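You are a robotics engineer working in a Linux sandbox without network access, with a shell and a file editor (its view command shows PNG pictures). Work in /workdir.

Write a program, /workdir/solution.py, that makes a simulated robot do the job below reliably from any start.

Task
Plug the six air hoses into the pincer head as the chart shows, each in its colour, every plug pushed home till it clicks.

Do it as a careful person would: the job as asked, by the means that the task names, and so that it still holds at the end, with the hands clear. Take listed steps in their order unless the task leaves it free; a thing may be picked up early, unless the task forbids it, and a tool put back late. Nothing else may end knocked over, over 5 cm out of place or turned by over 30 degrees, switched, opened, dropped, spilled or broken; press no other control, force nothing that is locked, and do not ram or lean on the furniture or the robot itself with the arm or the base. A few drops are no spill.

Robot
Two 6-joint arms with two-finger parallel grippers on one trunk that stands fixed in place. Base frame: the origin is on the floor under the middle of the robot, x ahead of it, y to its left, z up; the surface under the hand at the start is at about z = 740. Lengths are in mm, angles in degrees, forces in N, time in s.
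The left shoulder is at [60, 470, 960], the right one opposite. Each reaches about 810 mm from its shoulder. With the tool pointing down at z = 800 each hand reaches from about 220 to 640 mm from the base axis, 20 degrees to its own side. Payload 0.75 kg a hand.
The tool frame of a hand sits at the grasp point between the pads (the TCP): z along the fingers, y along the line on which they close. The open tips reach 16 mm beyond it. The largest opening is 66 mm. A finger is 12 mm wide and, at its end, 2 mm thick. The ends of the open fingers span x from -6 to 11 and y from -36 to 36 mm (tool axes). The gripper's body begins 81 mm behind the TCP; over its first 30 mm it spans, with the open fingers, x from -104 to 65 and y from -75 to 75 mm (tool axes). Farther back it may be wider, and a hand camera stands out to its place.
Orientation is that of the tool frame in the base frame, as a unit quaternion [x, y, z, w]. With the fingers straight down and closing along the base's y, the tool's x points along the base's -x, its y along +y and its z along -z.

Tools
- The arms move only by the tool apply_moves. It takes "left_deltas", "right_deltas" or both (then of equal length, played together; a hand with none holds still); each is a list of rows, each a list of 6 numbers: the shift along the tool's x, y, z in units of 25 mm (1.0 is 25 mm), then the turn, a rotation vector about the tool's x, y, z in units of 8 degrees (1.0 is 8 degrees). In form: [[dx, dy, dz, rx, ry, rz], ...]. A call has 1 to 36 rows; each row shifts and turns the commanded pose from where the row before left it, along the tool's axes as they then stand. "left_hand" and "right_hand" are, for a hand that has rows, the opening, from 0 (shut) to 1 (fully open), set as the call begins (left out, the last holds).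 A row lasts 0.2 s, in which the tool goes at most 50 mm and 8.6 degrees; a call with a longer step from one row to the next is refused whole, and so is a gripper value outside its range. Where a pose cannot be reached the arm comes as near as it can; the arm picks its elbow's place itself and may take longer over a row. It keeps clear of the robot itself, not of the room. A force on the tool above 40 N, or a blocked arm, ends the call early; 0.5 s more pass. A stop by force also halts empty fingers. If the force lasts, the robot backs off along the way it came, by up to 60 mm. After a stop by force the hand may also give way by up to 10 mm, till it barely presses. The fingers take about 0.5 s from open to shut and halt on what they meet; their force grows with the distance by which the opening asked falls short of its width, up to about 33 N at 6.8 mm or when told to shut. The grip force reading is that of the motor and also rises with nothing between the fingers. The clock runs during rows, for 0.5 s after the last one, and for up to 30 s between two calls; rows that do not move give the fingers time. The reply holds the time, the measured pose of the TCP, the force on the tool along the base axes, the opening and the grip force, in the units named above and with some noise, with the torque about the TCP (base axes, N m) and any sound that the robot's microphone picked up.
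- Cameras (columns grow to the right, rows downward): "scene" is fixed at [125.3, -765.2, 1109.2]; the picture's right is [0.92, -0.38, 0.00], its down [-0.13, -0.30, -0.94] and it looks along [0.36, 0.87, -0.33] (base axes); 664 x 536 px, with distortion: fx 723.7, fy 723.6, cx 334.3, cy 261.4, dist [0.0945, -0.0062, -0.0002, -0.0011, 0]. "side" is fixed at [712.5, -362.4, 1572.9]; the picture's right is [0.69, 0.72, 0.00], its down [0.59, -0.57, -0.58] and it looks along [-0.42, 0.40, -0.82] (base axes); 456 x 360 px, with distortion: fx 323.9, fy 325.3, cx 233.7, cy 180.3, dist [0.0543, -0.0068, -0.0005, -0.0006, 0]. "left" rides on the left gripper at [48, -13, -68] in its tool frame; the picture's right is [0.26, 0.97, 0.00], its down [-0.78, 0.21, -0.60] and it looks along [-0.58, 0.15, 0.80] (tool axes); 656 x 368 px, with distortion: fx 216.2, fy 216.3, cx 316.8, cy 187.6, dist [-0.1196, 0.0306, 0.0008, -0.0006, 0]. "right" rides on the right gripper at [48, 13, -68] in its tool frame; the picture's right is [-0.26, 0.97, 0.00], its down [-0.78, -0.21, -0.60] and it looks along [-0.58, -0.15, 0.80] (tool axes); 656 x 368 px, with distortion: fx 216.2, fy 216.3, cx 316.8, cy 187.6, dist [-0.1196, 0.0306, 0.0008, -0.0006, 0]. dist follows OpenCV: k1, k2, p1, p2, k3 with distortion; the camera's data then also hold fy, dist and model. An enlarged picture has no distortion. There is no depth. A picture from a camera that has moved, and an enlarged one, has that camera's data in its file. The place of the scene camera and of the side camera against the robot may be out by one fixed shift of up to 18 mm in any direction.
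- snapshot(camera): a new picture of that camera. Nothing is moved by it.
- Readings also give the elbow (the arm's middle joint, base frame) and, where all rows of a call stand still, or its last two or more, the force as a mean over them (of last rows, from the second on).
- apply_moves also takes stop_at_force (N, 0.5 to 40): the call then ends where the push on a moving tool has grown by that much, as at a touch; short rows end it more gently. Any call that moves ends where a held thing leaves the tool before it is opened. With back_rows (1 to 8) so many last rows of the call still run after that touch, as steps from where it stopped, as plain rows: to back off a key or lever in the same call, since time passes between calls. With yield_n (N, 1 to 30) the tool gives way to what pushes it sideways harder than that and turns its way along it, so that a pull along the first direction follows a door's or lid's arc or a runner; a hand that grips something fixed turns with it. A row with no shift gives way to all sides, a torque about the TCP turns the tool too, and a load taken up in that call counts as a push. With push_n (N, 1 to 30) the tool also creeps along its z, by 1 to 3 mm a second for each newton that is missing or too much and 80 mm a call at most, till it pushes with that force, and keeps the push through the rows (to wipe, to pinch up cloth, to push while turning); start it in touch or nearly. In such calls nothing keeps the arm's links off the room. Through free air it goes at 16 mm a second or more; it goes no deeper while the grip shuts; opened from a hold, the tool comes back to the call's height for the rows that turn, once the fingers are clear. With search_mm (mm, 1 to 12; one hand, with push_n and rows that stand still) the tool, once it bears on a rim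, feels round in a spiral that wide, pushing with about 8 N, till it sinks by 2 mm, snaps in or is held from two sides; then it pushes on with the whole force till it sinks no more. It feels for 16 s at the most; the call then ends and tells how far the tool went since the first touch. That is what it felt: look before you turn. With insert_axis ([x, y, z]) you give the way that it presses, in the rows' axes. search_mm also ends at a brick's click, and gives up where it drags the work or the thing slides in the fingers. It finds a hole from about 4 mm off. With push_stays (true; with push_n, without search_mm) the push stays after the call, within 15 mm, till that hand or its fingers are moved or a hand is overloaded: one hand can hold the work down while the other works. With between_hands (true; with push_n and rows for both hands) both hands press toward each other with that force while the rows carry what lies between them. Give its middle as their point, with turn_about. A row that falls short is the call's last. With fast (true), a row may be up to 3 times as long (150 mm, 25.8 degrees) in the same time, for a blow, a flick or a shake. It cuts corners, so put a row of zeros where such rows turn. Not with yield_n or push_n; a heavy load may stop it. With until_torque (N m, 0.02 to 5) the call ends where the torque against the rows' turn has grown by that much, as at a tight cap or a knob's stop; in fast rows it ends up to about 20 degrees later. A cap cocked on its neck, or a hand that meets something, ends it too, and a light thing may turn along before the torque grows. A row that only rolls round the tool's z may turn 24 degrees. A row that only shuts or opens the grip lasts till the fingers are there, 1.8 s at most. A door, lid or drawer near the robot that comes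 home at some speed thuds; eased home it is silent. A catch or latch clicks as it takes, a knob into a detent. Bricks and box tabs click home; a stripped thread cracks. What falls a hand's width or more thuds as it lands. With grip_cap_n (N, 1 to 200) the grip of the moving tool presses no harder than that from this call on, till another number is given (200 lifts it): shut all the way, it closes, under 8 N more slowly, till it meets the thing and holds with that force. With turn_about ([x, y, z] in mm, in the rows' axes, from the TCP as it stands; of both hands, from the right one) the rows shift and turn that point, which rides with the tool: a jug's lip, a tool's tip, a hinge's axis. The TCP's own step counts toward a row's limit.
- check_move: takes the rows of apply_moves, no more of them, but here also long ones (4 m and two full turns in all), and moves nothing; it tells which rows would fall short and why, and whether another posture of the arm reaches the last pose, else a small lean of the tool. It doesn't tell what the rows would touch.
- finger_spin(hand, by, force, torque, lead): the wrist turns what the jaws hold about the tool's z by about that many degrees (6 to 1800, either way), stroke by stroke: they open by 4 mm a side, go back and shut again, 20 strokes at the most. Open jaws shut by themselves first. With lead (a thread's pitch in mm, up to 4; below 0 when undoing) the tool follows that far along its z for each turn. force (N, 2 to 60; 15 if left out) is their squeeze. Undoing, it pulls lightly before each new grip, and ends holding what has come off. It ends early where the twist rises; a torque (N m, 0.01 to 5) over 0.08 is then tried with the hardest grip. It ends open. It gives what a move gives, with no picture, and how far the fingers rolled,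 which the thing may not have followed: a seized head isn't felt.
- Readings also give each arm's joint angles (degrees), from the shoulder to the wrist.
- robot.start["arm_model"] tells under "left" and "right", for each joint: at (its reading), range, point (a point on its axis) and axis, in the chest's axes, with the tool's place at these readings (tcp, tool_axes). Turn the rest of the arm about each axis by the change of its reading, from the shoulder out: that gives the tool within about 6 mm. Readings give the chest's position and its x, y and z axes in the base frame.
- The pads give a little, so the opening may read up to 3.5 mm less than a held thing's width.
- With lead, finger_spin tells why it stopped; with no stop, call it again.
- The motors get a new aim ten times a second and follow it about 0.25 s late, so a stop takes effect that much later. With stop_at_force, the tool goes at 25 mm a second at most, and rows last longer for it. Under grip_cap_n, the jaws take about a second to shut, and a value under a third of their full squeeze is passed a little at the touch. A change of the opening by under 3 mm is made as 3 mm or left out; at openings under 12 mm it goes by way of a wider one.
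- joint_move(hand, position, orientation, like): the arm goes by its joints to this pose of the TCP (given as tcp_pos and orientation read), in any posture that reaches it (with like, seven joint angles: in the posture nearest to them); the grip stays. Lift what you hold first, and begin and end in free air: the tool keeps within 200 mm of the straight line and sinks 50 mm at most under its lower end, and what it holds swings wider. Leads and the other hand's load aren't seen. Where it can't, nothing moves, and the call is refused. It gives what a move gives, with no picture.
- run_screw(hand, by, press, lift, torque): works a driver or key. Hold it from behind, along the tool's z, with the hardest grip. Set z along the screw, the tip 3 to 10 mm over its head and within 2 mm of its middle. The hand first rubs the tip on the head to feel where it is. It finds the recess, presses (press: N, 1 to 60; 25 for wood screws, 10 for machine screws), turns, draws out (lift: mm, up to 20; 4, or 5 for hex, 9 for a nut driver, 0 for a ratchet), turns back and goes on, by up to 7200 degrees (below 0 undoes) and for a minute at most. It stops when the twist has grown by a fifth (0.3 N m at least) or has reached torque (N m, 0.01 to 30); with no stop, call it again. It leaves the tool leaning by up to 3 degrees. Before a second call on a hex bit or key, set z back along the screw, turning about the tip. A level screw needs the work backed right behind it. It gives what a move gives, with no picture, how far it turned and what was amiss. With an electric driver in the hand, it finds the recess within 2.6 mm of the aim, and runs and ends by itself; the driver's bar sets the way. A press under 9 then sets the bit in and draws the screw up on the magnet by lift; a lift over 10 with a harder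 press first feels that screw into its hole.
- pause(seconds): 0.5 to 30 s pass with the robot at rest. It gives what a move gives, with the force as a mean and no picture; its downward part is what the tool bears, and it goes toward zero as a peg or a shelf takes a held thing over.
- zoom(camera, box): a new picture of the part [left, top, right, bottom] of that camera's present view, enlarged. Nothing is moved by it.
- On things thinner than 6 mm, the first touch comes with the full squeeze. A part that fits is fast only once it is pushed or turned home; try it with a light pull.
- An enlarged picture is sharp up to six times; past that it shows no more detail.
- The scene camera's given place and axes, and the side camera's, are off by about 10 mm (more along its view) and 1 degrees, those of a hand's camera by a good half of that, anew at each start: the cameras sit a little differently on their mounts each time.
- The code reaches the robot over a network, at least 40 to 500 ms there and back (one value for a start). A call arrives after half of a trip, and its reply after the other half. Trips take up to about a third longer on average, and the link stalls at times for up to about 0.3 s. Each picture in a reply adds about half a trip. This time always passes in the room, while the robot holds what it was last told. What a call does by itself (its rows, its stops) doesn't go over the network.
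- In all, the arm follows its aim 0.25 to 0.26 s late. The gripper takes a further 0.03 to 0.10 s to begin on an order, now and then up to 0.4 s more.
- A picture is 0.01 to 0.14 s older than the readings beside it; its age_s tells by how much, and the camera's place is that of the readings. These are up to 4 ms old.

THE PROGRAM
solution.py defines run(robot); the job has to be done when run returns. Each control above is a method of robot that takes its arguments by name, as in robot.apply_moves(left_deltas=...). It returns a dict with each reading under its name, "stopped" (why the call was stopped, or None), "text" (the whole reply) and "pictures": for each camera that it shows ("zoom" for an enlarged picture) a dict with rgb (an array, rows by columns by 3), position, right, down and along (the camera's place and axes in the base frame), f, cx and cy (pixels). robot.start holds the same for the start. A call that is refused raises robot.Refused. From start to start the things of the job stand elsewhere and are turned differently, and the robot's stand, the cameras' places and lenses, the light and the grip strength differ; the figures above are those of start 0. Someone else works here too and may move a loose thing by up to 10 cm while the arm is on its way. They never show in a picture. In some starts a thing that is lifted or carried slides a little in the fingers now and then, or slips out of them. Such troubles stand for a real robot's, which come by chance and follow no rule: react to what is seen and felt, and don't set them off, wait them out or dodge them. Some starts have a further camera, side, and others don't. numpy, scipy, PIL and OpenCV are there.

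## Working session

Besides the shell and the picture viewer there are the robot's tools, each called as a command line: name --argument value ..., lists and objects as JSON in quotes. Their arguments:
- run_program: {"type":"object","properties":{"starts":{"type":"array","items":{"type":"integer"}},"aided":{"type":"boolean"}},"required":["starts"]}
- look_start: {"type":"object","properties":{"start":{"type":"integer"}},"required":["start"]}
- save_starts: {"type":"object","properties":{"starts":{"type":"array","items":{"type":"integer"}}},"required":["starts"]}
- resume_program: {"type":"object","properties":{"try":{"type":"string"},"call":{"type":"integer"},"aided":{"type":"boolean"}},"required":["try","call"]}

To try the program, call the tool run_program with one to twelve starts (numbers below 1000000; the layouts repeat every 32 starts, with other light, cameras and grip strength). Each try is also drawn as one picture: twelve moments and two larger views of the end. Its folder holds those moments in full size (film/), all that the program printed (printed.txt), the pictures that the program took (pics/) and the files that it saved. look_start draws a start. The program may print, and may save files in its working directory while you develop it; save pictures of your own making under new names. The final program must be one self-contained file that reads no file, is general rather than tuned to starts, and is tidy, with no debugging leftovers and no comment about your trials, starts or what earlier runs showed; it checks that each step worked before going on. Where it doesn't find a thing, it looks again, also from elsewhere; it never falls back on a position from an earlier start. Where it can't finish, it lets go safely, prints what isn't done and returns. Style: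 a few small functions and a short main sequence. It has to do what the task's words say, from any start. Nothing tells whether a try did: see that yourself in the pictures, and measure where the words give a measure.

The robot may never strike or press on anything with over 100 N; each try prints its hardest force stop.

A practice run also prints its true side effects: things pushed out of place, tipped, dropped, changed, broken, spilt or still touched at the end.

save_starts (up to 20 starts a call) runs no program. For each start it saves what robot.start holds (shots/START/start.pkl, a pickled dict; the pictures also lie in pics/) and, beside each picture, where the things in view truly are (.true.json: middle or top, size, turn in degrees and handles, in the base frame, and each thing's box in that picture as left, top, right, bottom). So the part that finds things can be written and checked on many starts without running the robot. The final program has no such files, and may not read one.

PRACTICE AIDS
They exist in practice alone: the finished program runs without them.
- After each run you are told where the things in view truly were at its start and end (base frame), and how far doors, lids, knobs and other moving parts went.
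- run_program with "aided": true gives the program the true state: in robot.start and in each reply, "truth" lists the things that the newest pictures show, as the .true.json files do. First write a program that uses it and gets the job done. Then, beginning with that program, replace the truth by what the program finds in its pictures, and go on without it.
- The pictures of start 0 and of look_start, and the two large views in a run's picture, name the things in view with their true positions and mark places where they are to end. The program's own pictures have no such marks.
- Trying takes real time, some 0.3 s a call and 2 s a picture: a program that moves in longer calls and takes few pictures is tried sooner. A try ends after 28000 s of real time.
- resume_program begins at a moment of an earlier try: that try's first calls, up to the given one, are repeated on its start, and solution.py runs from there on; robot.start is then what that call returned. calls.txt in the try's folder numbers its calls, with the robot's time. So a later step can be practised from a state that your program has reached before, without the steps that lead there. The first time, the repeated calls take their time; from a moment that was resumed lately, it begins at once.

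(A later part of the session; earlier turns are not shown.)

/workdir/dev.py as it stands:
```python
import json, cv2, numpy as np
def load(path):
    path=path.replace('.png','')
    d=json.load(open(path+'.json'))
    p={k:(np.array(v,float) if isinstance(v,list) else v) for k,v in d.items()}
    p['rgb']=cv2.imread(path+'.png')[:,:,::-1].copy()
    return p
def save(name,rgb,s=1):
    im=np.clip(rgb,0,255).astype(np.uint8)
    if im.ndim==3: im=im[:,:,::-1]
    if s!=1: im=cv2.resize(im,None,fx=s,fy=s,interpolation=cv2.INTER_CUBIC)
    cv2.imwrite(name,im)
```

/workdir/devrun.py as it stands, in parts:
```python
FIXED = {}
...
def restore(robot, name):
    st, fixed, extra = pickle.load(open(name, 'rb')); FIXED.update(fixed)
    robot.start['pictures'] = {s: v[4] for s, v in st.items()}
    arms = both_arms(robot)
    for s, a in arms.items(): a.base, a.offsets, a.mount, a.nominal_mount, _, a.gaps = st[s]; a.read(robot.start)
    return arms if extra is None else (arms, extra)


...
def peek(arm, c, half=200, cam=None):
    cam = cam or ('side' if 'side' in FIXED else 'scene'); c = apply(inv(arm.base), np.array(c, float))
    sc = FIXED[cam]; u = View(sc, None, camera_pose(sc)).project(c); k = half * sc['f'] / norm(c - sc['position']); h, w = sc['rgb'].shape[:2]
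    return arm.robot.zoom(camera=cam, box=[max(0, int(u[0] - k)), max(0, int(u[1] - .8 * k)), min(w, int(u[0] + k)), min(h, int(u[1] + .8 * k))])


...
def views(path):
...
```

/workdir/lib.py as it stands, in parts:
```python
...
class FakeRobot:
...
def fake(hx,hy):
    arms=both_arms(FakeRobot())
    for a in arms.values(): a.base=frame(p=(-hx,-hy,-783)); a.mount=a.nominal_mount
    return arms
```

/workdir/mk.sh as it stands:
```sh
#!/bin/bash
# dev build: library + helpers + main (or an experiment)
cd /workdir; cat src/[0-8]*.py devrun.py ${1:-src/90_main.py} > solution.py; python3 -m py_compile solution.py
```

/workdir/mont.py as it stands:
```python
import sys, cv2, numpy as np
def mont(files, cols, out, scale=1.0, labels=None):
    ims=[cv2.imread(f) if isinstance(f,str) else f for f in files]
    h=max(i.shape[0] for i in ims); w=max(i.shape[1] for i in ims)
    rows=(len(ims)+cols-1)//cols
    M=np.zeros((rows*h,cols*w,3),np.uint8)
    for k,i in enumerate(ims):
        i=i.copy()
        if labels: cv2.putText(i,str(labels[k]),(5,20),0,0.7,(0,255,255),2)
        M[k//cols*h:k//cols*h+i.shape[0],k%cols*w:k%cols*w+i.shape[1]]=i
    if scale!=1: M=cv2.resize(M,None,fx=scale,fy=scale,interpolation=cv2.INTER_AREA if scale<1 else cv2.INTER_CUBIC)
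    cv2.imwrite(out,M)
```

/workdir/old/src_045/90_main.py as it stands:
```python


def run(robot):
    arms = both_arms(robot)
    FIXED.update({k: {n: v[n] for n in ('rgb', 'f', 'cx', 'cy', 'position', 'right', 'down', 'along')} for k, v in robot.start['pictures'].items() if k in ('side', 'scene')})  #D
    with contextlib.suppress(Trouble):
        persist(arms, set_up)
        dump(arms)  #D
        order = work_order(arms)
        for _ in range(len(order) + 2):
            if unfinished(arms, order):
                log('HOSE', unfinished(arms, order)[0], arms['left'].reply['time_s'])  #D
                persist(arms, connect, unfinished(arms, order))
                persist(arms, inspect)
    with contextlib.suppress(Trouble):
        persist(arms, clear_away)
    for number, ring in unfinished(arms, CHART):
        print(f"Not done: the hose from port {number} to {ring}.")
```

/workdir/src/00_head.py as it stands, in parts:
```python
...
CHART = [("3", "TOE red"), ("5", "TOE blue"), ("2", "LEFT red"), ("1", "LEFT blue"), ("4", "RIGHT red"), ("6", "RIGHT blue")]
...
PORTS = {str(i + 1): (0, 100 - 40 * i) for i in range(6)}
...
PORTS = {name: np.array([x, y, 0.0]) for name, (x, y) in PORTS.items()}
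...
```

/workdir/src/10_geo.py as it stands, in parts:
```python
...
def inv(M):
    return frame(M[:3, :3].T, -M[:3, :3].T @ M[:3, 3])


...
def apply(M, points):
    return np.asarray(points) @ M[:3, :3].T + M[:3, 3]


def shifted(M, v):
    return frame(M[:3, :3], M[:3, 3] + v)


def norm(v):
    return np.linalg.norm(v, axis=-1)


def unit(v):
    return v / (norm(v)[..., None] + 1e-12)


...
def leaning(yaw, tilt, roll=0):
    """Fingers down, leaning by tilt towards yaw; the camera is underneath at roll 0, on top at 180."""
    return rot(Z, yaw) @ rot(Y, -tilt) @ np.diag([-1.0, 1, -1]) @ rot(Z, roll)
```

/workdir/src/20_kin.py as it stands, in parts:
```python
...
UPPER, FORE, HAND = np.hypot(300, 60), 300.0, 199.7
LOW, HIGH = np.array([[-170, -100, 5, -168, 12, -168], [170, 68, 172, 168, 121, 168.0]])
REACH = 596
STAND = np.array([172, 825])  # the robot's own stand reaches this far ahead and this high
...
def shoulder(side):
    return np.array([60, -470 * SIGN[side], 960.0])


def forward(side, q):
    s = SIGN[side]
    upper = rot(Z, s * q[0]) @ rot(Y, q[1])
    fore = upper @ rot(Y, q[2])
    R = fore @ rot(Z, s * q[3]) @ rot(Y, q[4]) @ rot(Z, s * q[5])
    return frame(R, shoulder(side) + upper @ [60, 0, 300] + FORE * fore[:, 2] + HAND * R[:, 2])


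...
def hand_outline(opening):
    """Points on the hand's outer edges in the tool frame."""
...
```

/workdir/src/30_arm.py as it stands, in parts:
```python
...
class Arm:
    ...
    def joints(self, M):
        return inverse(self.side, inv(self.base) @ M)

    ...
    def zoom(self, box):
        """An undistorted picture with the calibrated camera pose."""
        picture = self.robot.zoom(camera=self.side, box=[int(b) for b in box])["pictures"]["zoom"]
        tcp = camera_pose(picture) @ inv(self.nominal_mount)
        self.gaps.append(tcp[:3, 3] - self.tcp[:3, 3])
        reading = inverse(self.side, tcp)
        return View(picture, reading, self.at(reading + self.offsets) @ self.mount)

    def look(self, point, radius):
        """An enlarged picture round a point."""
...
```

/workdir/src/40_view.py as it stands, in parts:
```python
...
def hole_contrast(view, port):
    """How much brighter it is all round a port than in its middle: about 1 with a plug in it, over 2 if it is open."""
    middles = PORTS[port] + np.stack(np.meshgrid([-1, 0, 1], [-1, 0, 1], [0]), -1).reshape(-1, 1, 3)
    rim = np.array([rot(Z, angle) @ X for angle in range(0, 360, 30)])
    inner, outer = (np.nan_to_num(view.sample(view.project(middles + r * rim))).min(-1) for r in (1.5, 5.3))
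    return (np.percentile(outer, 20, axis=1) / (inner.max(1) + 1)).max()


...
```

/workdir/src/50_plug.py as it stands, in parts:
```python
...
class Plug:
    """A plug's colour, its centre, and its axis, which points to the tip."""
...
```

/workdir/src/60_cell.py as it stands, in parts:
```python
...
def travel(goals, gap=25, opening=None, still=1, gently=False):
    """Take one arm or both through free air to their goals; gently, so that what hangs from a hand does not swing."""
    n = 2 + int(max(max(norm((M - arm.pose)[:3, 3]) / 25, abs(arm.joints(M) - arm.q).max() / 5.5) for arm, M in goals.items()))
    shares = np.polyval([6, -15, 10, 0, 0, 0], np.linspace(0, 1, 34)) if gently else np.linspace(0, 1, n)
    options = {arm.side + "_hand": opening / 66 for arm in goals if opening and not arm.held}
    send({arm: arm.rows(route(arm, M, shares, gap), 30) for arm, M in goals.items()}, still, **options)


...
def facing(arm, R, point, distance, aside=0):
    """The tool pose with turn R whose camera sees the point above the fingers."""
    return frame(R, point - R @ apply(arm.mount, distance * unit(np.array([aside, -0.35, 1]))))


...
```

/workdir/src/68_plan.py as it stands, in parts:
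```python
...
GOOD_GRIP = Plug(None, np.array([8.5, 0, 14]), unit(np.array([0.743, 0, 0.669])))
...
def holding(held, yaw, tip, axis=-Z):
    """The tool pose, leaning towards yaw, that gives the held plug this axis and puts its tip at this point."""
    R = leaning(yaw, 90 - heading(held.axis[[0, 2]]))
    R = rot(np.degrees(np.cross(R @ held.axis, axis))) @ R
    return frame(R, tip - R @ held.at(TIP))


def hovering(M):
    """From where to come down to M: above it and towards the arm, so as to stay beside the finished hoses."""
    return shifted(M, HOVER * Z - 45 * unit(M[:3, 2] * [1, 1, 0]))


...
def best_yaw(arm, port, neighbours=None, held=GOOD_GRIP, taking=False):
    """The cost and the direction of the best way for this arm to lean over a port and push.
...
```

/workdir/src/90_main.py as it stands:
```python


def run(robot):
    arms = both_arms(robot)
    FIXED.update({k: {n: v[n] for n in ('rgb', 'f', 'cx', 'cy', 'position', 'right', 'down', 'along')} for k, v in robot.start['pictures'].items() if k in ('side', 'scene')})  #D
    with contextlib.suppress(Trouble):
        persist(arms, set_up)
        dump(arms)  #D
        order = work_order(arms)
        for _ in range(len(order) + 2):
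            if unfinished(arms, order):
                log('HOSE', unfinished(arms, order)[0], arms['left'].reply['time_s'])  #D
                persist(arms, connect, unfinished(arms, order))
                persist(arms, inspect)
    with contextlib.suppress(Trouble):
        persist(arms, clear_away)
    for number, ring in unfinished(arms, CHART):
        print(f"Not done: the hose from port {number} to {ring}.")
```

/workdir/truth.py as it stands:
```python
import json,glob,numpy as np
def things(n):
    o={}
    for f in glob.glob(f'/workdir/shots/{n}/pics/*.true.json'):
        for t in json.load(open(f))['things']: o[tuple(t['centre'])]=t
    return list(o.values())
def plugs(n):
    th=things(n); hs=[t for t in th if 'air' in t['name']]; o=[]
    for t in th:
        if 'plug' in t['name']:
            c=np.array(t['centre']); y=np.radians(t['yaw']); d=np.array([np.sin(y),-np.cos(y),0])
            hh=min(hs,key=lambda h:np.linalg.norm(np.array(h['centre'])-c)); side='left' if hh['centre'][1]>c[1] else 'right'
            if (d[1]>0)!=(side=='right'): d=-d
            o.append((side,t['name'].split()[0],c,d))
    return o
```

View /workdir/v/a.png

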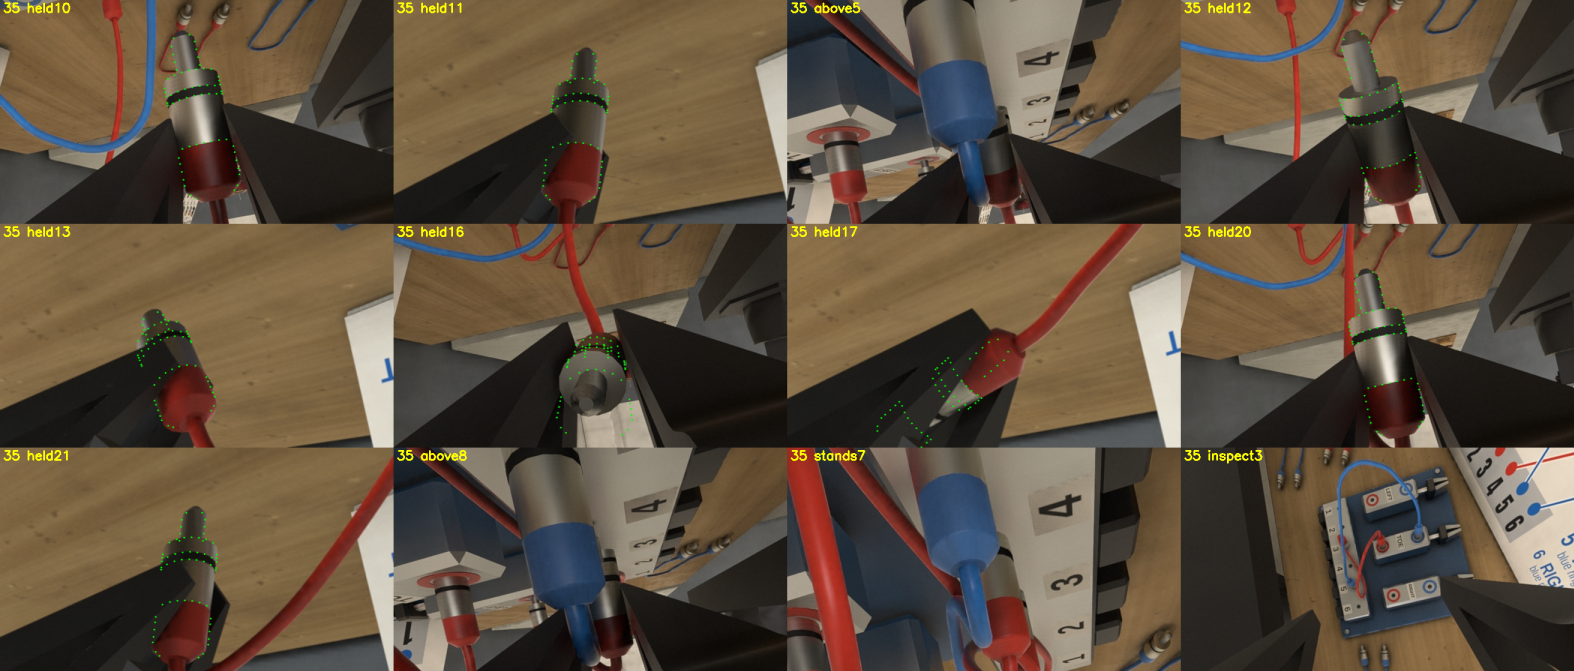

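```bash
cd /workdir && cat lib.py; cat plan_test.py | head -40; python3 -c "
import pickle,collections
h=pickle.load(open('heads.pkl','rb')); print(type(h), list(h.items())[:2] if isinstance(h,dict) else h[:2])"
```

```text
import glob,os
exec(''.join(open(f).read() for f in sorted(glob.glob('/workdir/src/[0-8]*.py'))).replace("open('log.txt', 'a')","open('/dev/null','w')")+open('/workdir/devrun.py').read())
from dev import load,save


class FakeRobot:
    def __init__(s,n=0): s.start=pickle.load(open(f'/workdir/shots/{n}/start.pkl','rb'))
def fake(hx,hy):
    arms=both_arms(FakeRobot())
    for a in arms.values(): a.base=frame(p=(-hx,-hy,-783)); a.mount=a.nominal_mount
    return arms
from lib import *
import truth,time
H=pickle.load(open('heads.pkl','rb'))
for n in range(32):
    _,hx,hy=np.ravel(H[n])[:3]; arms=fake(hx,hy); t=time.time()
    P=[Plug(c,p-[hx,hy,783],d,0.55) for s,c,p,d in truth.plugs(n)]
    c=max((np.array(t['centre']) for t in truth.things(n) if 'blue air' in t['name'] and t['centre'][1]<hy),key=lambda c:c[0])
    P+=[Plug('blue',np.array([c[0]+dx-hx,c[1]+95-hy,-36.2]),Y,0.55) for dx in (-22,22)]
    hoses=work_order(arms); out=[]
    for i,h in enumerate(hoses):
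        ps=[p for p in P if p.colour==colour_of(h)]
        ch=choose(arms,ps,hoses[i:])
        if not ch: out.append('NONE'); continue
        arm,plug,style,ports=ch
        g=next(g for g in pair_up(ps) if any(p is plug for p,_ in g)); side=next(s for p,s in g if p is plug)
        P=[p for p in P if not any(p is q for q,_ in g)]
        rowarm=arm if ports[0].isdigit() else arm.other
        ringc=best_yaw(rowarm.other,h[1]); arm.plugged[h[1]]=True
        rel=SPARE not in arm.plugged and h[0]!=SPARE and must_change_hands(rowarm,h[0])
        rowc=best_yaw(rowarm,SPARE if rel else h[0]); arm.plugged[h[0]]=True
        nat=side*arm.sign*(1 if ports[0].isdigit() else -1)
        out.append('%s%s%s%s%s%s %.0f/%.0f'%(h[0],arm.side[0],'F' if ports[0].isdigit() else 'N','' if style==(42,0) else '%d,%d'%style,{1:'',0:'?',-1:'!'}[nat],'R' if rel else '',ringc[0],rowc[0]))
    print(n,int(hx),int(hy),len(truth.plugs(n)),' | '.join(out),'%.0fs'%(time.time()-t))
<class 'dict'> [(0, (0, 344, 47, 0)), (1, (0, 438, 100, 0))]
```

```bash
cd /workdir && for d in runs/04[56]_*; do echo -n "${d#runs/} $(grep -m1 '^cal' $d/log.txt | sed 's/.*\[ *\([-0-9]*\)\.[0-9]* *\([-0-9]*\)\.[0-9]* *7[0-9][0-9].*/\1,\2/') : "; grep '^PORT' $d/log.txt | sed 's/LEFT /L/; s/RIGHT /R/; s/TOE /T/; s/red/r/; s/blue/b/' | awk '$5>30{printf "%s%s%s(%s) ",$2,substr($3,1,1),$4,$5}'; echo; done
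```

```text
045_start32 344,46 : 2r20(50) 4r30(54) 4r30(54) 4r90(68) 4r90(120) 4r90(124) 4r90(116) 4r90(115) 4r90(127) 
045_start34 332,-99 : 2r30(63) 4r90(59) 4l-20(70) 4l-20(64) 4r30(68) 4l-20(65) 4l-20(73) 
045_start38 341,-53 : 2r0(42) 1r-10(45) 4l0(55) 4r20(57) 4l0(57) 4r0(62) 
045_start39 338,48 : 2r20(51) 4r30(56) 4l0(60) 4l10(52) 4r20(58) 6l10(36) 
045_start40 395,-0 : 2r10(38) 4r20(51) 4l0(52) 4l0(55) 4r20(48) 6l-20(57) 
045_start41 441,-50 : 5l-40(34) 1r10(39) 4l-20(59) 4r10(49) 4l-20(58) 4r0(52) 
045_start42 337,2 : 2r0(41) 1r10(52) 4l10(62) 4l0(61) 6l-10(51) 
045_start43 395,-51 : Tbl-70(32) 1r0(35) 4l-10(54) 4r20(49) 4l-10(50) 4r0(54) 
045_start44 338,60 : 2r30(50) 4r30(54) 4r30(54) 4r20(53) 4l0(70) 4l0(60) 4r20(55) 6l10(37) 
045_start48 332,105 : 4r30(51) 4l-20(55) 4r30(53) 4l10(58) 4l0(51) 4r20(54) 
045_start51 391,2 : 2r10(37) 1r20(54) 4l0(48) 4r20(48) 6l-20(53) 
045_start52 349,56 : 2r20(45) 4r10(54) 4l10(53) 4l0(48) 4l10(53) 6l0(32) 
046_start32 344,46 : 2r20(48) 4r30(53) 4l0(55) 4l0(50) 4r20(55) 6l0(36) 
046_start35 328,-43 : 4r90(58) 4r90(62) 4r90(66) 4r90(59) 
046_start44 338,60 : 2r30(49) 4r30(53) 4l0(69) 4l0(61) 4r20(55) 6l10(37) 
046_start54 434,105 : 4r20(51) 4l0(48) 4r20(59) 4l10(49) 4l0(43) 4l10(50) Rbr70(32) 
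046_start55 342,99 : 4r30(53) 4l-20(51) 4r20(53) 4l0(54) 4l0(49) 4r20(55) 
046_start56 404,8 : 2r0(34) 1r20(48) 4l0(47) 4r20(48) 6l-20(54) 
046_start57 389,-50 : 1r0(32) 4l-10(53) 4r20(48) 4l-10(52) 4r0(52) 
046_start58 387,1 : 2r10(35) 1r20(50) 4l0(43) 4r20(48) 6l-20(53) 
046_start59 389,-0 : 2r10(36) 1r20(53) 4l0(46) 4r20(48) 6l-20(53) 
046_start60 439,100 : 4r20(51) 4l-10(48) 4r30(47) 4l10(49) 4l0(43) 4l10(50) 6l10(31) Rbr60(35) 
046_start61 434,45 : 4r20(47) 4l-20(48) 
046_start62 375,-53 : 1r0(33) 4l-10(51) 4r20(48) 4l-10(52) 4r0(52) 
```

```bash
cd /workdir && cat > t7.py <<'E'
from lib import *
import itertools,collections
H=pickle.load(open('heads.pkl','rb'))
c=collections.defaultdict(list)
for n in range(32): _,hx,hy=np.ravel(H[n])[:3]; c[(int(round((hx-338)/50)*50+338),int(round(hy/50)*50))].append(n)
print(sorted(c.items()))
D=dict(CHART)
def by(a,port,plugged,taking=False):
    a.plugged.clear(); a.plugged.update({p:True for p in plugged})
    return best_yaw(a,port,taking=taking)
def plan(arms,order):
    pl=[];out=[];tot=0
    for n in order:
        r=D[n]; opts=[]
        for a in arms.values():
            rc=by(a.other,r,pl); pl2=pl+[r]
            d=by(a,n,pl2); opts.append((rc[0]+d[0],f'{a.other.side[0]}{rc[1]}({rc[0]:.0f}) {n}{a.side[0]}{d[1]}({d[0]:.0f})'))
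            for sp in PORTS:
                if sp in pl2 or sp==n or not sp.isdigit(): continue
                p=by(a,sp,pl2);t=by(a.other,sp,pl2,True);f=by(a.other,n,pl2)
                opts.append((rc[0]+max(p[0],t[0])+f[0]+10,f'{a.other.side[0]}{rc[1]}({rc[0]:.0f}) [{sp}{a.side[0]}{p[1]}({p[0]:.0f}){a.other.side[0]}{t[1]}({t[0]:.0f})] {n}{a.other.side[0]}{f[1]}({f[0]:.0f})'))
        b=min(opts); out.append(b[1]); tot+=b[0]; pl+=[r,n]
    return tot,out
import sys
for hx,hy in ((330,-100),(330,-50),(330,0),(338,50),(338,100),(388,-50),(438,100)):
    arms=fake(hx,hy); print(hx,hy)
    for order in ('352146','352164','321546','325146','324516','354621','345621'):
        t,o=plan(arms,order); print('  ',order,'%.0f'%t,' | '.join(o))
E
timeout 570 python3 t7.py
```

```text
[((338, -150), [2]), ((338, -100), [15]), ((338, -50), [3, 6, 10]), ((338, 50), [0, 7, 12, 20]), ((338, 100), [16, 23]), ((388, -100), [21]), ((388, -50), [11, 25, 30]), ((388, 0), [8, 13, 14, 18, 19, 24, 26, 27]), ((388, 50), [4]), ((388, 100), [31]), ((438, -50), [9, 17]), ((438, 50), [5, 29]), ((438, 100), [1, 22, 28])]
330 -100
   352146 inf r90(4) 3l-90(8) | l-70(25) 5r100(6) | r-10(21) 2l-40(15) | l-90(11) 1r-10(41) | r100(5) 4l-20(75) | lNone(inf) 6r100(14)
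   352164 317 r90(4) 3l-90(8) | l-70(25) 5r100(6) | r-10(21) 2l-40(15) | l-90(11) 1r-10(41) | r70(3) [4l-20(75)r20(65)] 6r100(9) | r90(14) 4l-20(76)
   321546 inf r90(4) 3l-90(8) | r-10(21) 2l-40(15) | r90(27) 1l-90(10) | r90(9) 5l-40(55) | r100(5) 4l-20(75) | lNone(inf) 6r100(14)
   325146 inf r90(4) 3l-90(8) | r-10(21) 2l-40(15) | l-80(55) 5r100(6) | l-90(11) 1r-10(41) | r100(5) 4l-20(75) | lNone(inf) 6r100(14)
   324516 inf r90(4) 3l-90(8) | r-10(21) 2l-40(15) | r90(4) 4l-20(63) | l-80(56) 5r80(23) | l-90(11) 1r-10(41) | lNone(inf) 6r100(14)
   354621 260 r90(4) 3l-90(8) | l-70(25) 5r100(6) | r100(5) 4l-20(65) | r90(8) [1l-100(5)r-10(26)] 6r100(14) | r-10(22) 2l-40(16) | l-90(11) 1r-10(41)
   345621 266 r90(4) 3l-90(8) | r90(4) 4l-20(54) | l-70(25) 5r80(23) | r90(8) [1l-100(5)r-10(26)] 6r100(14) | r-10(22) 2l-40(16) | l-90(11) 1r-10(41)
330 -50
   352146 299 r90(4) 3l-90(7) | l-80(14) 5r100(5) | l-90(4) 2r-10(40) | l-90(9) 1r-10(41) | r90(5) 4l0(68) | r90(8) 6l-30(92)
   352164 284 r90(4) 3l-90(7) | l-80(14) 5r100(5) | l-90(4) 2r-10(40) | l-90(9) 1r-10(41) | r80(3) 6l-30(72) | r90(14) 4l0(70)
   321546 314 r90(4) 3l-90(7) | l-90(4) 2r-10(40) | r90(30) 1l-90(10) | r90(9) 5l-20(35) | r90(5) 4l0(68) | r90(8) 6l-30(92)
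   325146 315 r90(4) 3l-90(7) | l-90(4) 2r-10(40) | l-90(31) 5r100(5) | l-90(9) 1r-10(41) | r90(5) 4l0(68) | r90(8) 6l-30(92)
   324516 305 r90(4) 3l-90(7) | l-90(4) 2r-10(40) | r90(4) 4l0(48) | l-90(31) 5r80(17) | l-90(9) 1r-10(41) | r90(8) 6l-30(92)
   354621 252 r90(4) 3l-90(7) | l-80(14) 5r100(5) | r90(5) 4l-20(65) | r90(8) [1l-100(4)r-10(26)] 6r90(12) | l-90(4) 2r-10(41) | l-90(9) 1r-10(41)
   345621 244 r90(4) 3l-90(7) | r90(4) 4l0(46) | l-80(14) 5r80(17) | r90(8) [1l-100(4)r-10(26)] 6r90(12) | l-90(4) 2r-10(41) | l-90(9) 1r-10(41)
330 0
   352146 276 r90(4) 3l-90(7) | l-90(11) 5r90(5) | l-90(4) 2r0(46) | l-90(9) 1r10(54) | r90(5) 4l10(67) | r90(9) 6l-10(55)
   352164 278 r90(4) 3l-90(7) | l-90(11) 5r90(5) | l-90(4) 2r0(46) | l-90(9) 1r10(54) | r80(4) 6l-10(51) | r90(14) 4l0(70)
   321546 287 r90(4) 3l-90(7) | l-90(4) 2r0(46) | l-90(9) [6r100(4)l-30(23)] 1l-90(10) | r90(11) 5l0(28) | r90(5) 4l10(67) | r90(9) 6l-10(55)
   325146 292 r90(4) 3l-90(7) | l-90(4) 2r0(46) | l-90(27) 5r90(5) | l-90(9) 1r10(54) | r90(5) 4l10(67) | r90(9) 6l-10(55)
   324516 275 r90(4) 3l-90(7) | l-90(4) 2r0(46) | r90(4) 4l10(41) | l-90(27) 5r80(14) | l-90(9) 1r10(55) | r90(9) 6l-10(55)
   354621 270 r90(4) 3l-90(7) | l-90(11) 5r90(5) | r90(5) 4l-20(65) | r90(9) [1l-100(5)r10(29)] 6r90(10) | l-90(4) 2r0(48) | l-90(9) 1r10(55)
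   345621 253 r90(4) 3l-90(7) | l-30(28) 4r40(15) | l-90(11) 5r80(14) | r90(9) [1l-100(5)r10(29)] 6r90(10) | l-90(4) 2r0(48) | l-90(9) 1r10(55)
338 50
   352146 259 r90(6) 3l-80(6) | l-90(10) 5r90(5) | l-80(4) 2r20(48) | l-90(9) [6r90(6)l10(37)] 1l-90(11) | r90(5) 4l0(61) | r90(10) 6l10(39)
   352164 262 r90(6) 3l-80(6) | l-90(10) 5r90(5) | l-80(4) 2r20(48) | l-90(9) [6r90(6)l10(37)] 1l-90(11) | r80(4) 6l10(37) | r90(14) 4l0(62)
   321546 253 r90(6) 3l-80(6) | l-80(4) [6r90(4)l-30(16)] 2l-80(15) | l-90(9) [6r90(4)l-30(17)] 1l-90(11) | r80(14) 5l0(20) | r90(5) 4l0(61) | r90(10) 6l10(39)
   325146 269 r90(6) 3l-80(6) | l-80(4) [6r90(4)l-30(16)] 2l-80(15) | l-90(26) 5r90(5) | l-90(9) [6r90(6)l10(37)] 1l-90(11) | r90(5) 4l0(61) | r90(10) 6l10(39)
   324516 252 r90(6) 3l-80(6) | l-80(4) [6r90(4)l-30(16)] 2l-80(15) | l0(20) 4r40(16) | l-90(26) 5r80(16) | l-90(9) [6r90(10)l10(39)] 1l-90(11) | r90(10) 6l10(39)
   354621 301 r90(6) 3l-80(6) | l-90(10) 5r90(5) | r90(5) 4l-20(57) | r90(10) 6l10(39) | l-80(4) 2r20(57) | l-90(9) 1r30(95)
   345621 285 r90(6) 3l-80(6) | l0(19) 4r40(15) | l-90(10) 5r80(16) | r90(10) 6l10(39) | l-80(4) 2r20(57) | l-90(9) 1r30(95)
338 100
   352146 280 l-90(4) 3r40(8) | l-90(9) 5r90(6) | l-90(4) [6r90(7)l10(36)] 2l-80(20) | l-90(8) [6r90(7)l10(36)] 1l-90(13) | r90(6) 4l0(61) | r90(11) 6l10(38)
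   352164 280 l-90(4) 3r40(8) | l-90(9) 5r90(6) | l-90(4) [6r90(7)l10(36)] 2l-80(20) | l-90(8) [6r90(7)l10(36)] 1l-90(13) | l10(31) 6r90(7) | r90(15) 4l0(62)
   321546 272 l-90(4) 3r40(8) | l-90(4) [6r100(5)l-30(16)] 2l-80(20) | l-90(8) [6r100(5)l-30(17)] 1l-90(13) | r70(25) 5l0(20) | r90(6) 4l0(61) | r90(11) 6l10(38)
   325146 269 l-90(4) 3r40(8) | l-90(4) [6r100(5)l-30(16)] 2l-80(20) | l-120(18) 5r90(6) | l-90(8) [6r90(7)l10(36)] 1l-90(13) | r90(6) 4l0(61) | r90(11) 6l10(38)
   324516 241 l-90(4) 3r40(8) | l-90(4) [6r100(5)l-30(16)] 2l-80(20) | l10(12) 4r40(15) | l-120(18) 5r40(16) | l-90(8) [6r90(10)l10(38)] 1l-90(13) | r90(11) 6l10(38)
   354621 inf l-90(4) 3r40(8) | l-90(9) 5r90(6) | r90(6) 4l-20(57) | r90(11) 6l10(38) | l-90(4) 2r40(128) | l-90(8) 1rNone(inf)
   345621 inf l-90(4) 3r40(8) | l10(12) 4r40(14) | l-90(9) 5r40(16) | r90(11) 6l10(38) | l-90(4) 2r40(128) | l-90(8) 1rNone(inf)
388 -50
   352146 328 r80(4) 3l-90(7) | l-70(26) 5r90(4) | l-80(4) 2r-10(26) | l-80(12) 1r0(37) | r80(5) 4l-10(58) | r90(10) 6l-40(136)
   352164 269 r80(4) 3l-90(7) | l-70(26) 5r90(4) | l-80(4) 2r-10(26) | l-80(12) 1r0(37) | r70(3) [4l-10(57)r20(48)] 6r90(6) | r90(14) 4l-10(59)
   321546 339 r80(4) 3l-90(7) | l-80(4) 2r-10(26) | l-80(12) 1r0(36) | r90(12) 5l-20(30) | r80(5) 4l-10(58) | r90(10) 6l-40(136)
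   325146 339 r80(4) 3l-90(7) | l-80(4) 2r-10(26) | r90(12) 5l-20(30) | l-80(12) 1r0(37) | r80(5) 4l-10(58) | r90(10) 6l-40(136)
   324516 366 r80(4) 3l-90(7) | l-80(4) 2r-10(26) | r80(3) 4l-10(42) | r90(28) [1l-90(9)r0(37)] 5r70(11) | l-80(12) 1r0(37) | r90(10) 6l-40(136)
   354621 218 r80(4) 3l-90(7) | l-70(26) 5r90(4) | r80(5) 4l-20(49) | r90(10) [1l-90(4)r10(14)] 6r80(9) | l-80(4) 2r-10(28) | l-80(12) 1r0(37)
   345621 213 r80(4) 3l-90(7) | r80(3) 4l-10(38) | l-70(27) 5r70(11) | r90(10) [1l-90(4)r10(14)] 6r80(9) | l-80(4) 2r-10(28) | l-80(12) 1r0(37)
438 100
   352146 260 l-70(4) 3r70(14) | l-80(15) 5r80(5) | l-70(3) [6r80(6)l10(28)] 2l-70(9) | l-90(11) [6r80(6)l10(28)] 1l-70(8) | r70(7) 4l10(50) | r60(30) 6l10(29)
   352164 255 l-70(4) 3r70(14) | l-80(15) 5r80(5) | l-70(3) [6r80(6)l10(28)] 2l-70(9) | l-90(11) [6r80(6)l10(28)] 1l-70(8) | r60(13) 6l10(28) | r80(19) 4l0(52)
   321546 297 l-70(4) 3r70(14) | l-70(3) [6r80(4)l-20(9)] 2l-70(9) | l-90(11) [6r80(4)l-10(9)] 1l-70(8) | l-80(90) 5r80(5) | r70(7) 4l10(50) | r60(30) 6l10(29)
   325146 260 l-70(4) 3r70(14) | l-70(3) [6r80(4)l-20(9)] 2l-70(9) | l-90(34) 5r80(5) | l-90(11) [6r80(6)l10(28)] 1l-70(8) | r70(7) 4l10(50) | r60(30) 6l10(29)
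   324516 243 l-70(4) 3r70(14) | l-70(3) [6r80(4)l-20(9)] 2l-70(9) | r70(5) 4l10(24) | l-90(35) 5r80(14) | l-90(11) [6r80(9)l10(29)] 1l-70(8) | r60(30) 6l10(29)
   354621 inf l-70(4) 3r70(14) | l-80(15) 5r80(5) | r70(7) 4l-10(48) | r60(30) 6l10(29) | l-70(3) 2rNone(inf) | l-90(11) 1rNone(inf)
   345621 inf l-70(4) 3r70(14) | r70(5) 4l10(22) | l-80(15) 5r80(14) | r60(30) 6l10(29) | l-70(3) 2rNone(inf) | l-90(11) 1rNone(inf)
```

```bash
cd /workdir && cat > t8.py <<'E'
from lib import *
import sys
def parts(a,M):
    reading=a.joints(M)-a.offsets
    stretch=REACH-norm(apply(inv(a.base)@M,-HAND*Z)-shoulder(a.side))
    stand=(apply(forward(a.side,reading),hand_outline(66))[:,[0,2]]-STAND).max(1).min()
    return reading.round(), round(min((reading-LOW).min(),(HIGH-reading).min()),1), round(stretch), round(stand)
for run in sys.argv[1:]:
    arms=restore(FakeRobot(),f'runs/{run}/st.pkl')
    a=arms['right']; a.plugged.update({p:True for p in ('3','5','TOE red','TOE blue')})
    for port in '24':
        for yaw in (-20,-10,0,10,20,30,40):
            M=holding(GOOD_GRIP,yaw,PORTS[port]-13*Z)
            print(run,port,yaw,*parts(a,M),'|',*parts(a,hovering(M))[1:],'|',*parts(a,shifted(M,-70*Z))[1:])
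    for h in (GOOD_GRIP,Plug(None,np.array([6.7,0,17.6]),unit(np.array([.786,0,.618]))),Plug(None,np.array([6.2,0,17.8]),unit(np.array([.74,0,.67])))):
        print([best_yaw(a,p,held=h) for p in '2146'], best_yaw(a.other,'2'))
E
python3 t8.py 046_start35 045_start34
```

```text
046_start35 2 -20 [ 77.  57.  60. -53.  76. 116.] 10.9 44 26 | 19.8 27 102 | 2.1 37 -6
046_start35 2 -10 [ 78.  52.  71. -58.  65. 115.] 16.2 70 26 | 28.3 60 102 | 7.3 63 -6
046_start35 2 0 [ 77.  47.  81. -63.  55. 115.] 20.7 97 26 | 35.2 94 104 | 11.5 89 -5
046_start35 2 10 [ 76.  43.  89. -70.  46. 114.] 24.6 122 27 | 41.2 127 102 | 15.0 114 -5
046_start35 2 20 [ 74.  40.  95. -79.  37. 115.] 24.8 145 27 | 34.5 157 99 | 17.8 136 -4
046_start35 2 30 [ 72.  38. 101. -90.  28. 118.] 15.9 164 27 | 23.5 183 98 | 16.4 155 -1
046_start35 2 40 [  69.   36.  105. -105.   20.  124.] 7.6 179 27 | 12.3 203 96 | 10.5 170 11
046_start35 4 -20 [ 75.  44.  88. -58.  65. 127.] 24.4 121 26 | 37.1 104 101 | 14.9 113 -5
046_start35 4 -10 [ 75.  40.  96. -64.  57. 127.] 28.1 148 26 | 43.1 137 102 | 18.1 139 -5
046_start35 4 0 [ 74.  37. 103. -73.  49. 127.] 31.5 174 27 | 48.7 171 104 | 20.9 165 -4
046_start35 4 10 [ 73.  34. 109. -83.  41. 129.] 28.7 198 27 | 39.5 203 102 | 23.3 189 -4
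046_start35 4 20 [ 71.  31. 115. -96.  33. 132.] 21.3 221 27 | 29.3 232 99 | 20.0 210 -3
046_start35 4 30 [  68.   29.  119. -112.   27.  139.] 14.7 239 27 | 18.5 256 97 | 11.6 228 -1
046_start35 4 40 [  64.   28.  122. -135.   21.  151.] 9.3 252 28 | 6.9 274 96 | 2.1 241 12
[(np.float64(81.1180711206522), 30), (np.float64(31.685811296207355), 40), (np.float64(58.262243750540186), 90), (np.float64(6.732863869581218), 100)] (np.float64(6.887762205694869), -100)
[(np.float64(90.95656468304111), 40), (np.float64(34.100388321538645), 40), (np.float64(61.68186899022575), 90), (np.float64(6.685995540265946), 100)] (np.float64(6.887762205694869), -100)
[(np.float64(83.06265767836689), 40), (np.float64(28.48645107677762), 40), (np.float64(58.40018979164146), 90), (np.float64(6.216068476097792), 100)] (np.float64(6.887762205694869), -100)
045_start34 2 -20 [ 76.  48.  79. -54.  69. 119.] 20.3 94 29 | 31.9 77 102 | 11.1 87 -3
045_start34 2 -10 [ 76.  44.  88. -60.  60. 118.] 24.4 121 28 | 38.3 111 103 | 14.8 113 -3
045_start34 2 0 [ 75.  40.  96. -68.  51. 118.] 28.0 147 27 | 44.2 144 103 | 18.0 139 -4
045_start34 2 10 [ 74.  37. 102. -77.  43. 119.] 30.7 172 27 | 41.8 176 100 | 20.7 163 -4
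045_start34 2 20 [ 72.  34. 108. -88.  35. 121.] 22.7 195 27 | 31.5 206 98 | 22.9 185 -4
045_start34 2 30 [  69.   32.  113. -103.   27.  127.] 15.2 213 27 | 20.7 231 96 | 18.1 203 3
045_start34 2 40 [  65.   30.  116. -124.   21.  137.] 8.7 227 32 | 9.3 250 95 | 13.1 217 16
045_start34 4 -20 [ 73.  37. 102. -60.  60. 128.] 31.1 171 29 | 45.4 154 102 | 20.6 162 -2
045_start34 4 -10 [ 73.  34. 109. -68.  53. 129.] 34.2 198 28 | 51.4 187 104 | 23.2 188 -2
045_start34 4 0 [ 72.  31. 115. -78.  46. 130.] 33.6 224 27 | 46.2 220 102 | 25.2 213 -4
045_start34 4 10 [ 70.  28. 121. -91.  39. 133.] 27.0 248 27 | 36.9 251 100 | 19.3 237 -4
045_start34 4 20 [  67.   26.  126. -106.   33.  139.] 21.0 269 27 | 26.9 279 98 | 12.2 258 -4
045_start34 4 30 [  63.   25.  130. -126.   28.  147.] 16.2 286 28 | 15.8 302 96 | 4.9 274 4
045_start34 4 40 [  59.   23.  132. -149.   25.  159.] 9.0 298 32 | 3.5 318 95 | -1.8 285 16
[(np.float64(67.50244967395997), 30), (np.float64(32.05309269858845), 40), (np.float64(59.70688272958228), 90), (np.float64(8.671225243100242), 110)] (np.float64(7.488603653321302), -100)
[(np.float64(89.27399207190834), 40), (np.float64(32.010381530378524), 40), (np.float64(65.69293419859873), 90), (np.float64(8.72535893286341), 110)] (np.float64(7.488603653321302), -100)
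[(np.float64(63.39207244543409), 30), (np.float64(27.132911737874323), 40), (np.float64(59.91414857861044), 90), (np.float64(8.046545428577819), 110)] (np.float64(7.488603653321302), -100)
```

```bash
cd /workdir && grep -n " 95[0-9]\.\| 96[0-2]\.\| 65[6-9]\.\| 66[0-3]\." runs/046_start61/calls.txt | cut -c1-110; cat e_res.py; cat > t9.py <<'E'
from lib import *
import re
rows=[]
for d in sorted(glob.glob('runs/04[356]_*')):
    for v in views(d[5:]):
        if v[0]=='stands':
            fit=v[2][0]; port=min(PORTS,key=lambda p:norm((PORTS[p]-fit.centre)[:2]))
            rows.append((hole_contrast(v[1],port),fit.score,d[5:],port))
        if v[0]=='above':
            port=min(PORTS,key=lambda p:norm((PORTS[p]-v[2][1])[:2]))
            rows.append((-hole_contrast(v[1],port),0,d[5:],port))
s=sorted(r for r in rows if r[0]>0); print(len(s),np.percentile([r[0] for r in s],[5,50,95])); [print(r) for r in s[-8:]]
print('low scores'); [print(r) for r in sorted(s,key=lambda r:r[1])[:8]]
print('above',np.percentile([-r[0] for r in rows if r[0]<0],[5,25,50,95]))
E
python3 t9.py
```

```text
262:262 656.3 s apply_moves
263:263 657.8 s apply_moves
264:264 660.2 s apply_moves
265:265 662.1 s apply_moves
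266:266 663.4 s apply_moves
376:376 951.7 s apply_moves
377:377 953.9 s apply_moves
378:378 956.0 s apply_moves
379:379 958.0 s apply_moves
380:380 960.2 s apply_moves
381:381 961.9 s apply_moves
382:382 962.0 s zoom


def run(robot):
    arms = restore(robot, 'st.pkl') if False else restore(robot, STATE)
460 [0.6 0.9 1. ]
(np.float32(1.0691782), np.float64(0.5325909147762222), '043_start18', '6')
(np.float32(1.0776998), np.float64(0.5134572286014675), '043_start17', '5')
(np.float32(1.0875353), np.float64(0.5891021636746085), '046_start44', '4')
(np.float32(1.0920984), np.float64(0.6533453236782844), '045_start43', '3')
(np.float32(1.0997795), np.float64(0.6144887218730553), '046_start61', '4')
(np.float32(1.1284703), np.float64(0.5940979761026117), '043_start17', '3')
(np.float32(1.1418657), np.float64(0.5026630882713012), '045_start41', '4')
(np.float32(1.273824), np.float64(0.525268143919441), '046_start35', 'LEFT red')
low scores
(np.float32(0.7801336), np.float64(0.1266286221004631), '045_start44', '4')
(np.float32(0.9791341), np.float64(0.2514636933395924), '046_start35', '4')
(np.float32(0.97086126), np.float64(0.3513253639771247), '045_start34', '4')
(np.float32(1.0579674), np.float64(0.4017203842314287), '043_start21', '4')
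(np.float32(0.91172403), np.float64(0.40358856505999485), '043_start21', '4')
(np.float32(0.9432511), np.float64(0.4258116652396452), '046_start35', 'TOE blue')
(np.float32(0.65450704), np.float64(0.43797010894547944), '043_start21', 'RIGHT blue')
(np.float32(0.9814859), np.float64(0.44027839570833854), '043_start3', '4')
above [1.4 1.8 1.9 2.7]
```

```bash
cd /workdir && cat e_hook.py | head -20; cat > e.py <<'E'


def run(robot):
    arms = restore(robot, '/workdir/runs/046_start61/st.pkl')
    a = arms['left']
    peek(a, [0, 60, 50], 110, 'scene')
    if 'side' in FIXED: peek(a, [0, 60, 50], 110, 'side')
    a.look(PORTS['2'] + 25 * Z, 70)
    b = a.other
    travel({b: facing(b, leaning(60, 55), PORTS['2'] + 50 * Z, 260)}, still=3)
    b.look(PORTS['2'] + 50 * Z, 110)
E
./mk.sh e.py
```

```text
def run(robot):
    arms = restore(robot, f'/workdir/runs/039_start14/st.pkl')
    arm = arms['right']
    def pics():
        peek(arm, [50, -40, 90], 170, 'scene'); robot.snapshot(camera='right')
    pics()
    M = frame(leaning(80, 48), [66, -5, 50]); ahead = rot(Z, 80) @ X
    arm.straight(shifted(M, 40 * Z - 20 * ahead)); pics()
    for k in (1, 2, 3, 4):
        arm.straight(frame(leaning(80, 48 + min(k, 3) * 9), M[:3, 3] + (40 + 40 * k) * Z + min(k, 3) * 20 * ahead))
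        pics()
```

resume_program --try "046_start61" --call 380 --aided true

```text
start 61: the program ran to its end; ended at 972 s after 6 calls; force stops 2, the hardest at 40 N; side effects: wh red hose2 is still touched; picture: runs/047_start61/film.png
truly, at the start (base frame, mm): blue air hose middle [333.0, 392.0, 743.0]; blue hose plug middle [330.0, 290.0, 747.0], turned 11.0 degrees; blue hose plug middle [373.0, 299.0, 747.0], turned 12.0 degrees; red air hose middle [524.0, 369.0, 743.0]; red hose plug middle [469.0, 285.0, 747.0], turned -20.0 degrees; red hose plug middle [510.0, 269.0, 747.0], turned 159.0 degrees; red air hose middle [646.0, 379.0, 743.0]; red hose plug middle [640.0, 278.0, 747.0], turned 10.0 degrees; red hose plug middle [684.0, 286.0, 747.0], turned -171.0 degrees; red air hose middle [340.0, -259.0, 743.0]; red hose plug middle [350.0, -158.0, 747.0], turned 160.0 degrees; red hose plug middle [392.0, -172.0, 747.0], turned 161.0 degrees; blue air hose middle [457.0, -309.0, 743.0]; blue hose plug middle [439.0, -210.0, 747.0], turned 167.0 degrees; blue hose plug middle [483.0, -212.0, 747.0], turned -2.0 degrees; blue air hose middle [590.0, -314.0, 743.0]
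truly, at the end (base frame, mm): blue air hose middle [333.0, 392.0, 743.0]; blue hose plug middle [330.0, 290.0, 747.0], turned 11.0 degrees; blue hose plug middle [373.0, 299.0, 747.0], turned 12.0 degrees; red air hose middle [524.0, 369.0, 743.0]; red hose plug middle [469.0, 285.0, 747.0], turned -20.0 degrees; red hose plug middle [510.0, 269.0, 747.0], turned 159.0 degrees; red air hose middle [487.0, 74.0, 837.0]; red hose plug middle [505.0, 145.0, 797.0], turned 113.0 degrees; red hose plug middle [437.0, 110.0, 796.0], turned 70.0 degrees; red air hose middle [470.0, 95.0, 880.0]; red hose plug middle [505.0, 50.0, 791.0], turned 79.0 degrees; red hose plug middle [438.0, 70.0, 791.0], turned 40.0 degrees; blue air hose middle [481.0, 59.0, 833.0]; blue hose plug middle [570.0, 50.0, 791.0], turned 85.0 degrees; blue hose plug middle [438.0, -10.0, 792.0], turned 57.0 degrees; blue air hose middle [590.0, -314.0, 743.0]
```

```bash
cd /workdir && ls runs/047_start61/pics | grep png | tail -8; python3 - <<'E'
import glob,cv2
from mont import mont
f=sorted(glob.glob('runs/047_start61/pics/*zoom.png'))[-4:]
ims=[cv2.resize(cv2.imread(x),(760,int(760*cv2.imread(x).shape[0]/cv2.imread(x).shape[1]))) for x in f]
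mont(ims,2,'v/a.png',1,[x[-12:] for x in f])
E
```

```text
431_zoom.png
432_zoom.png
433_zoom.png
436_zoom.png
```

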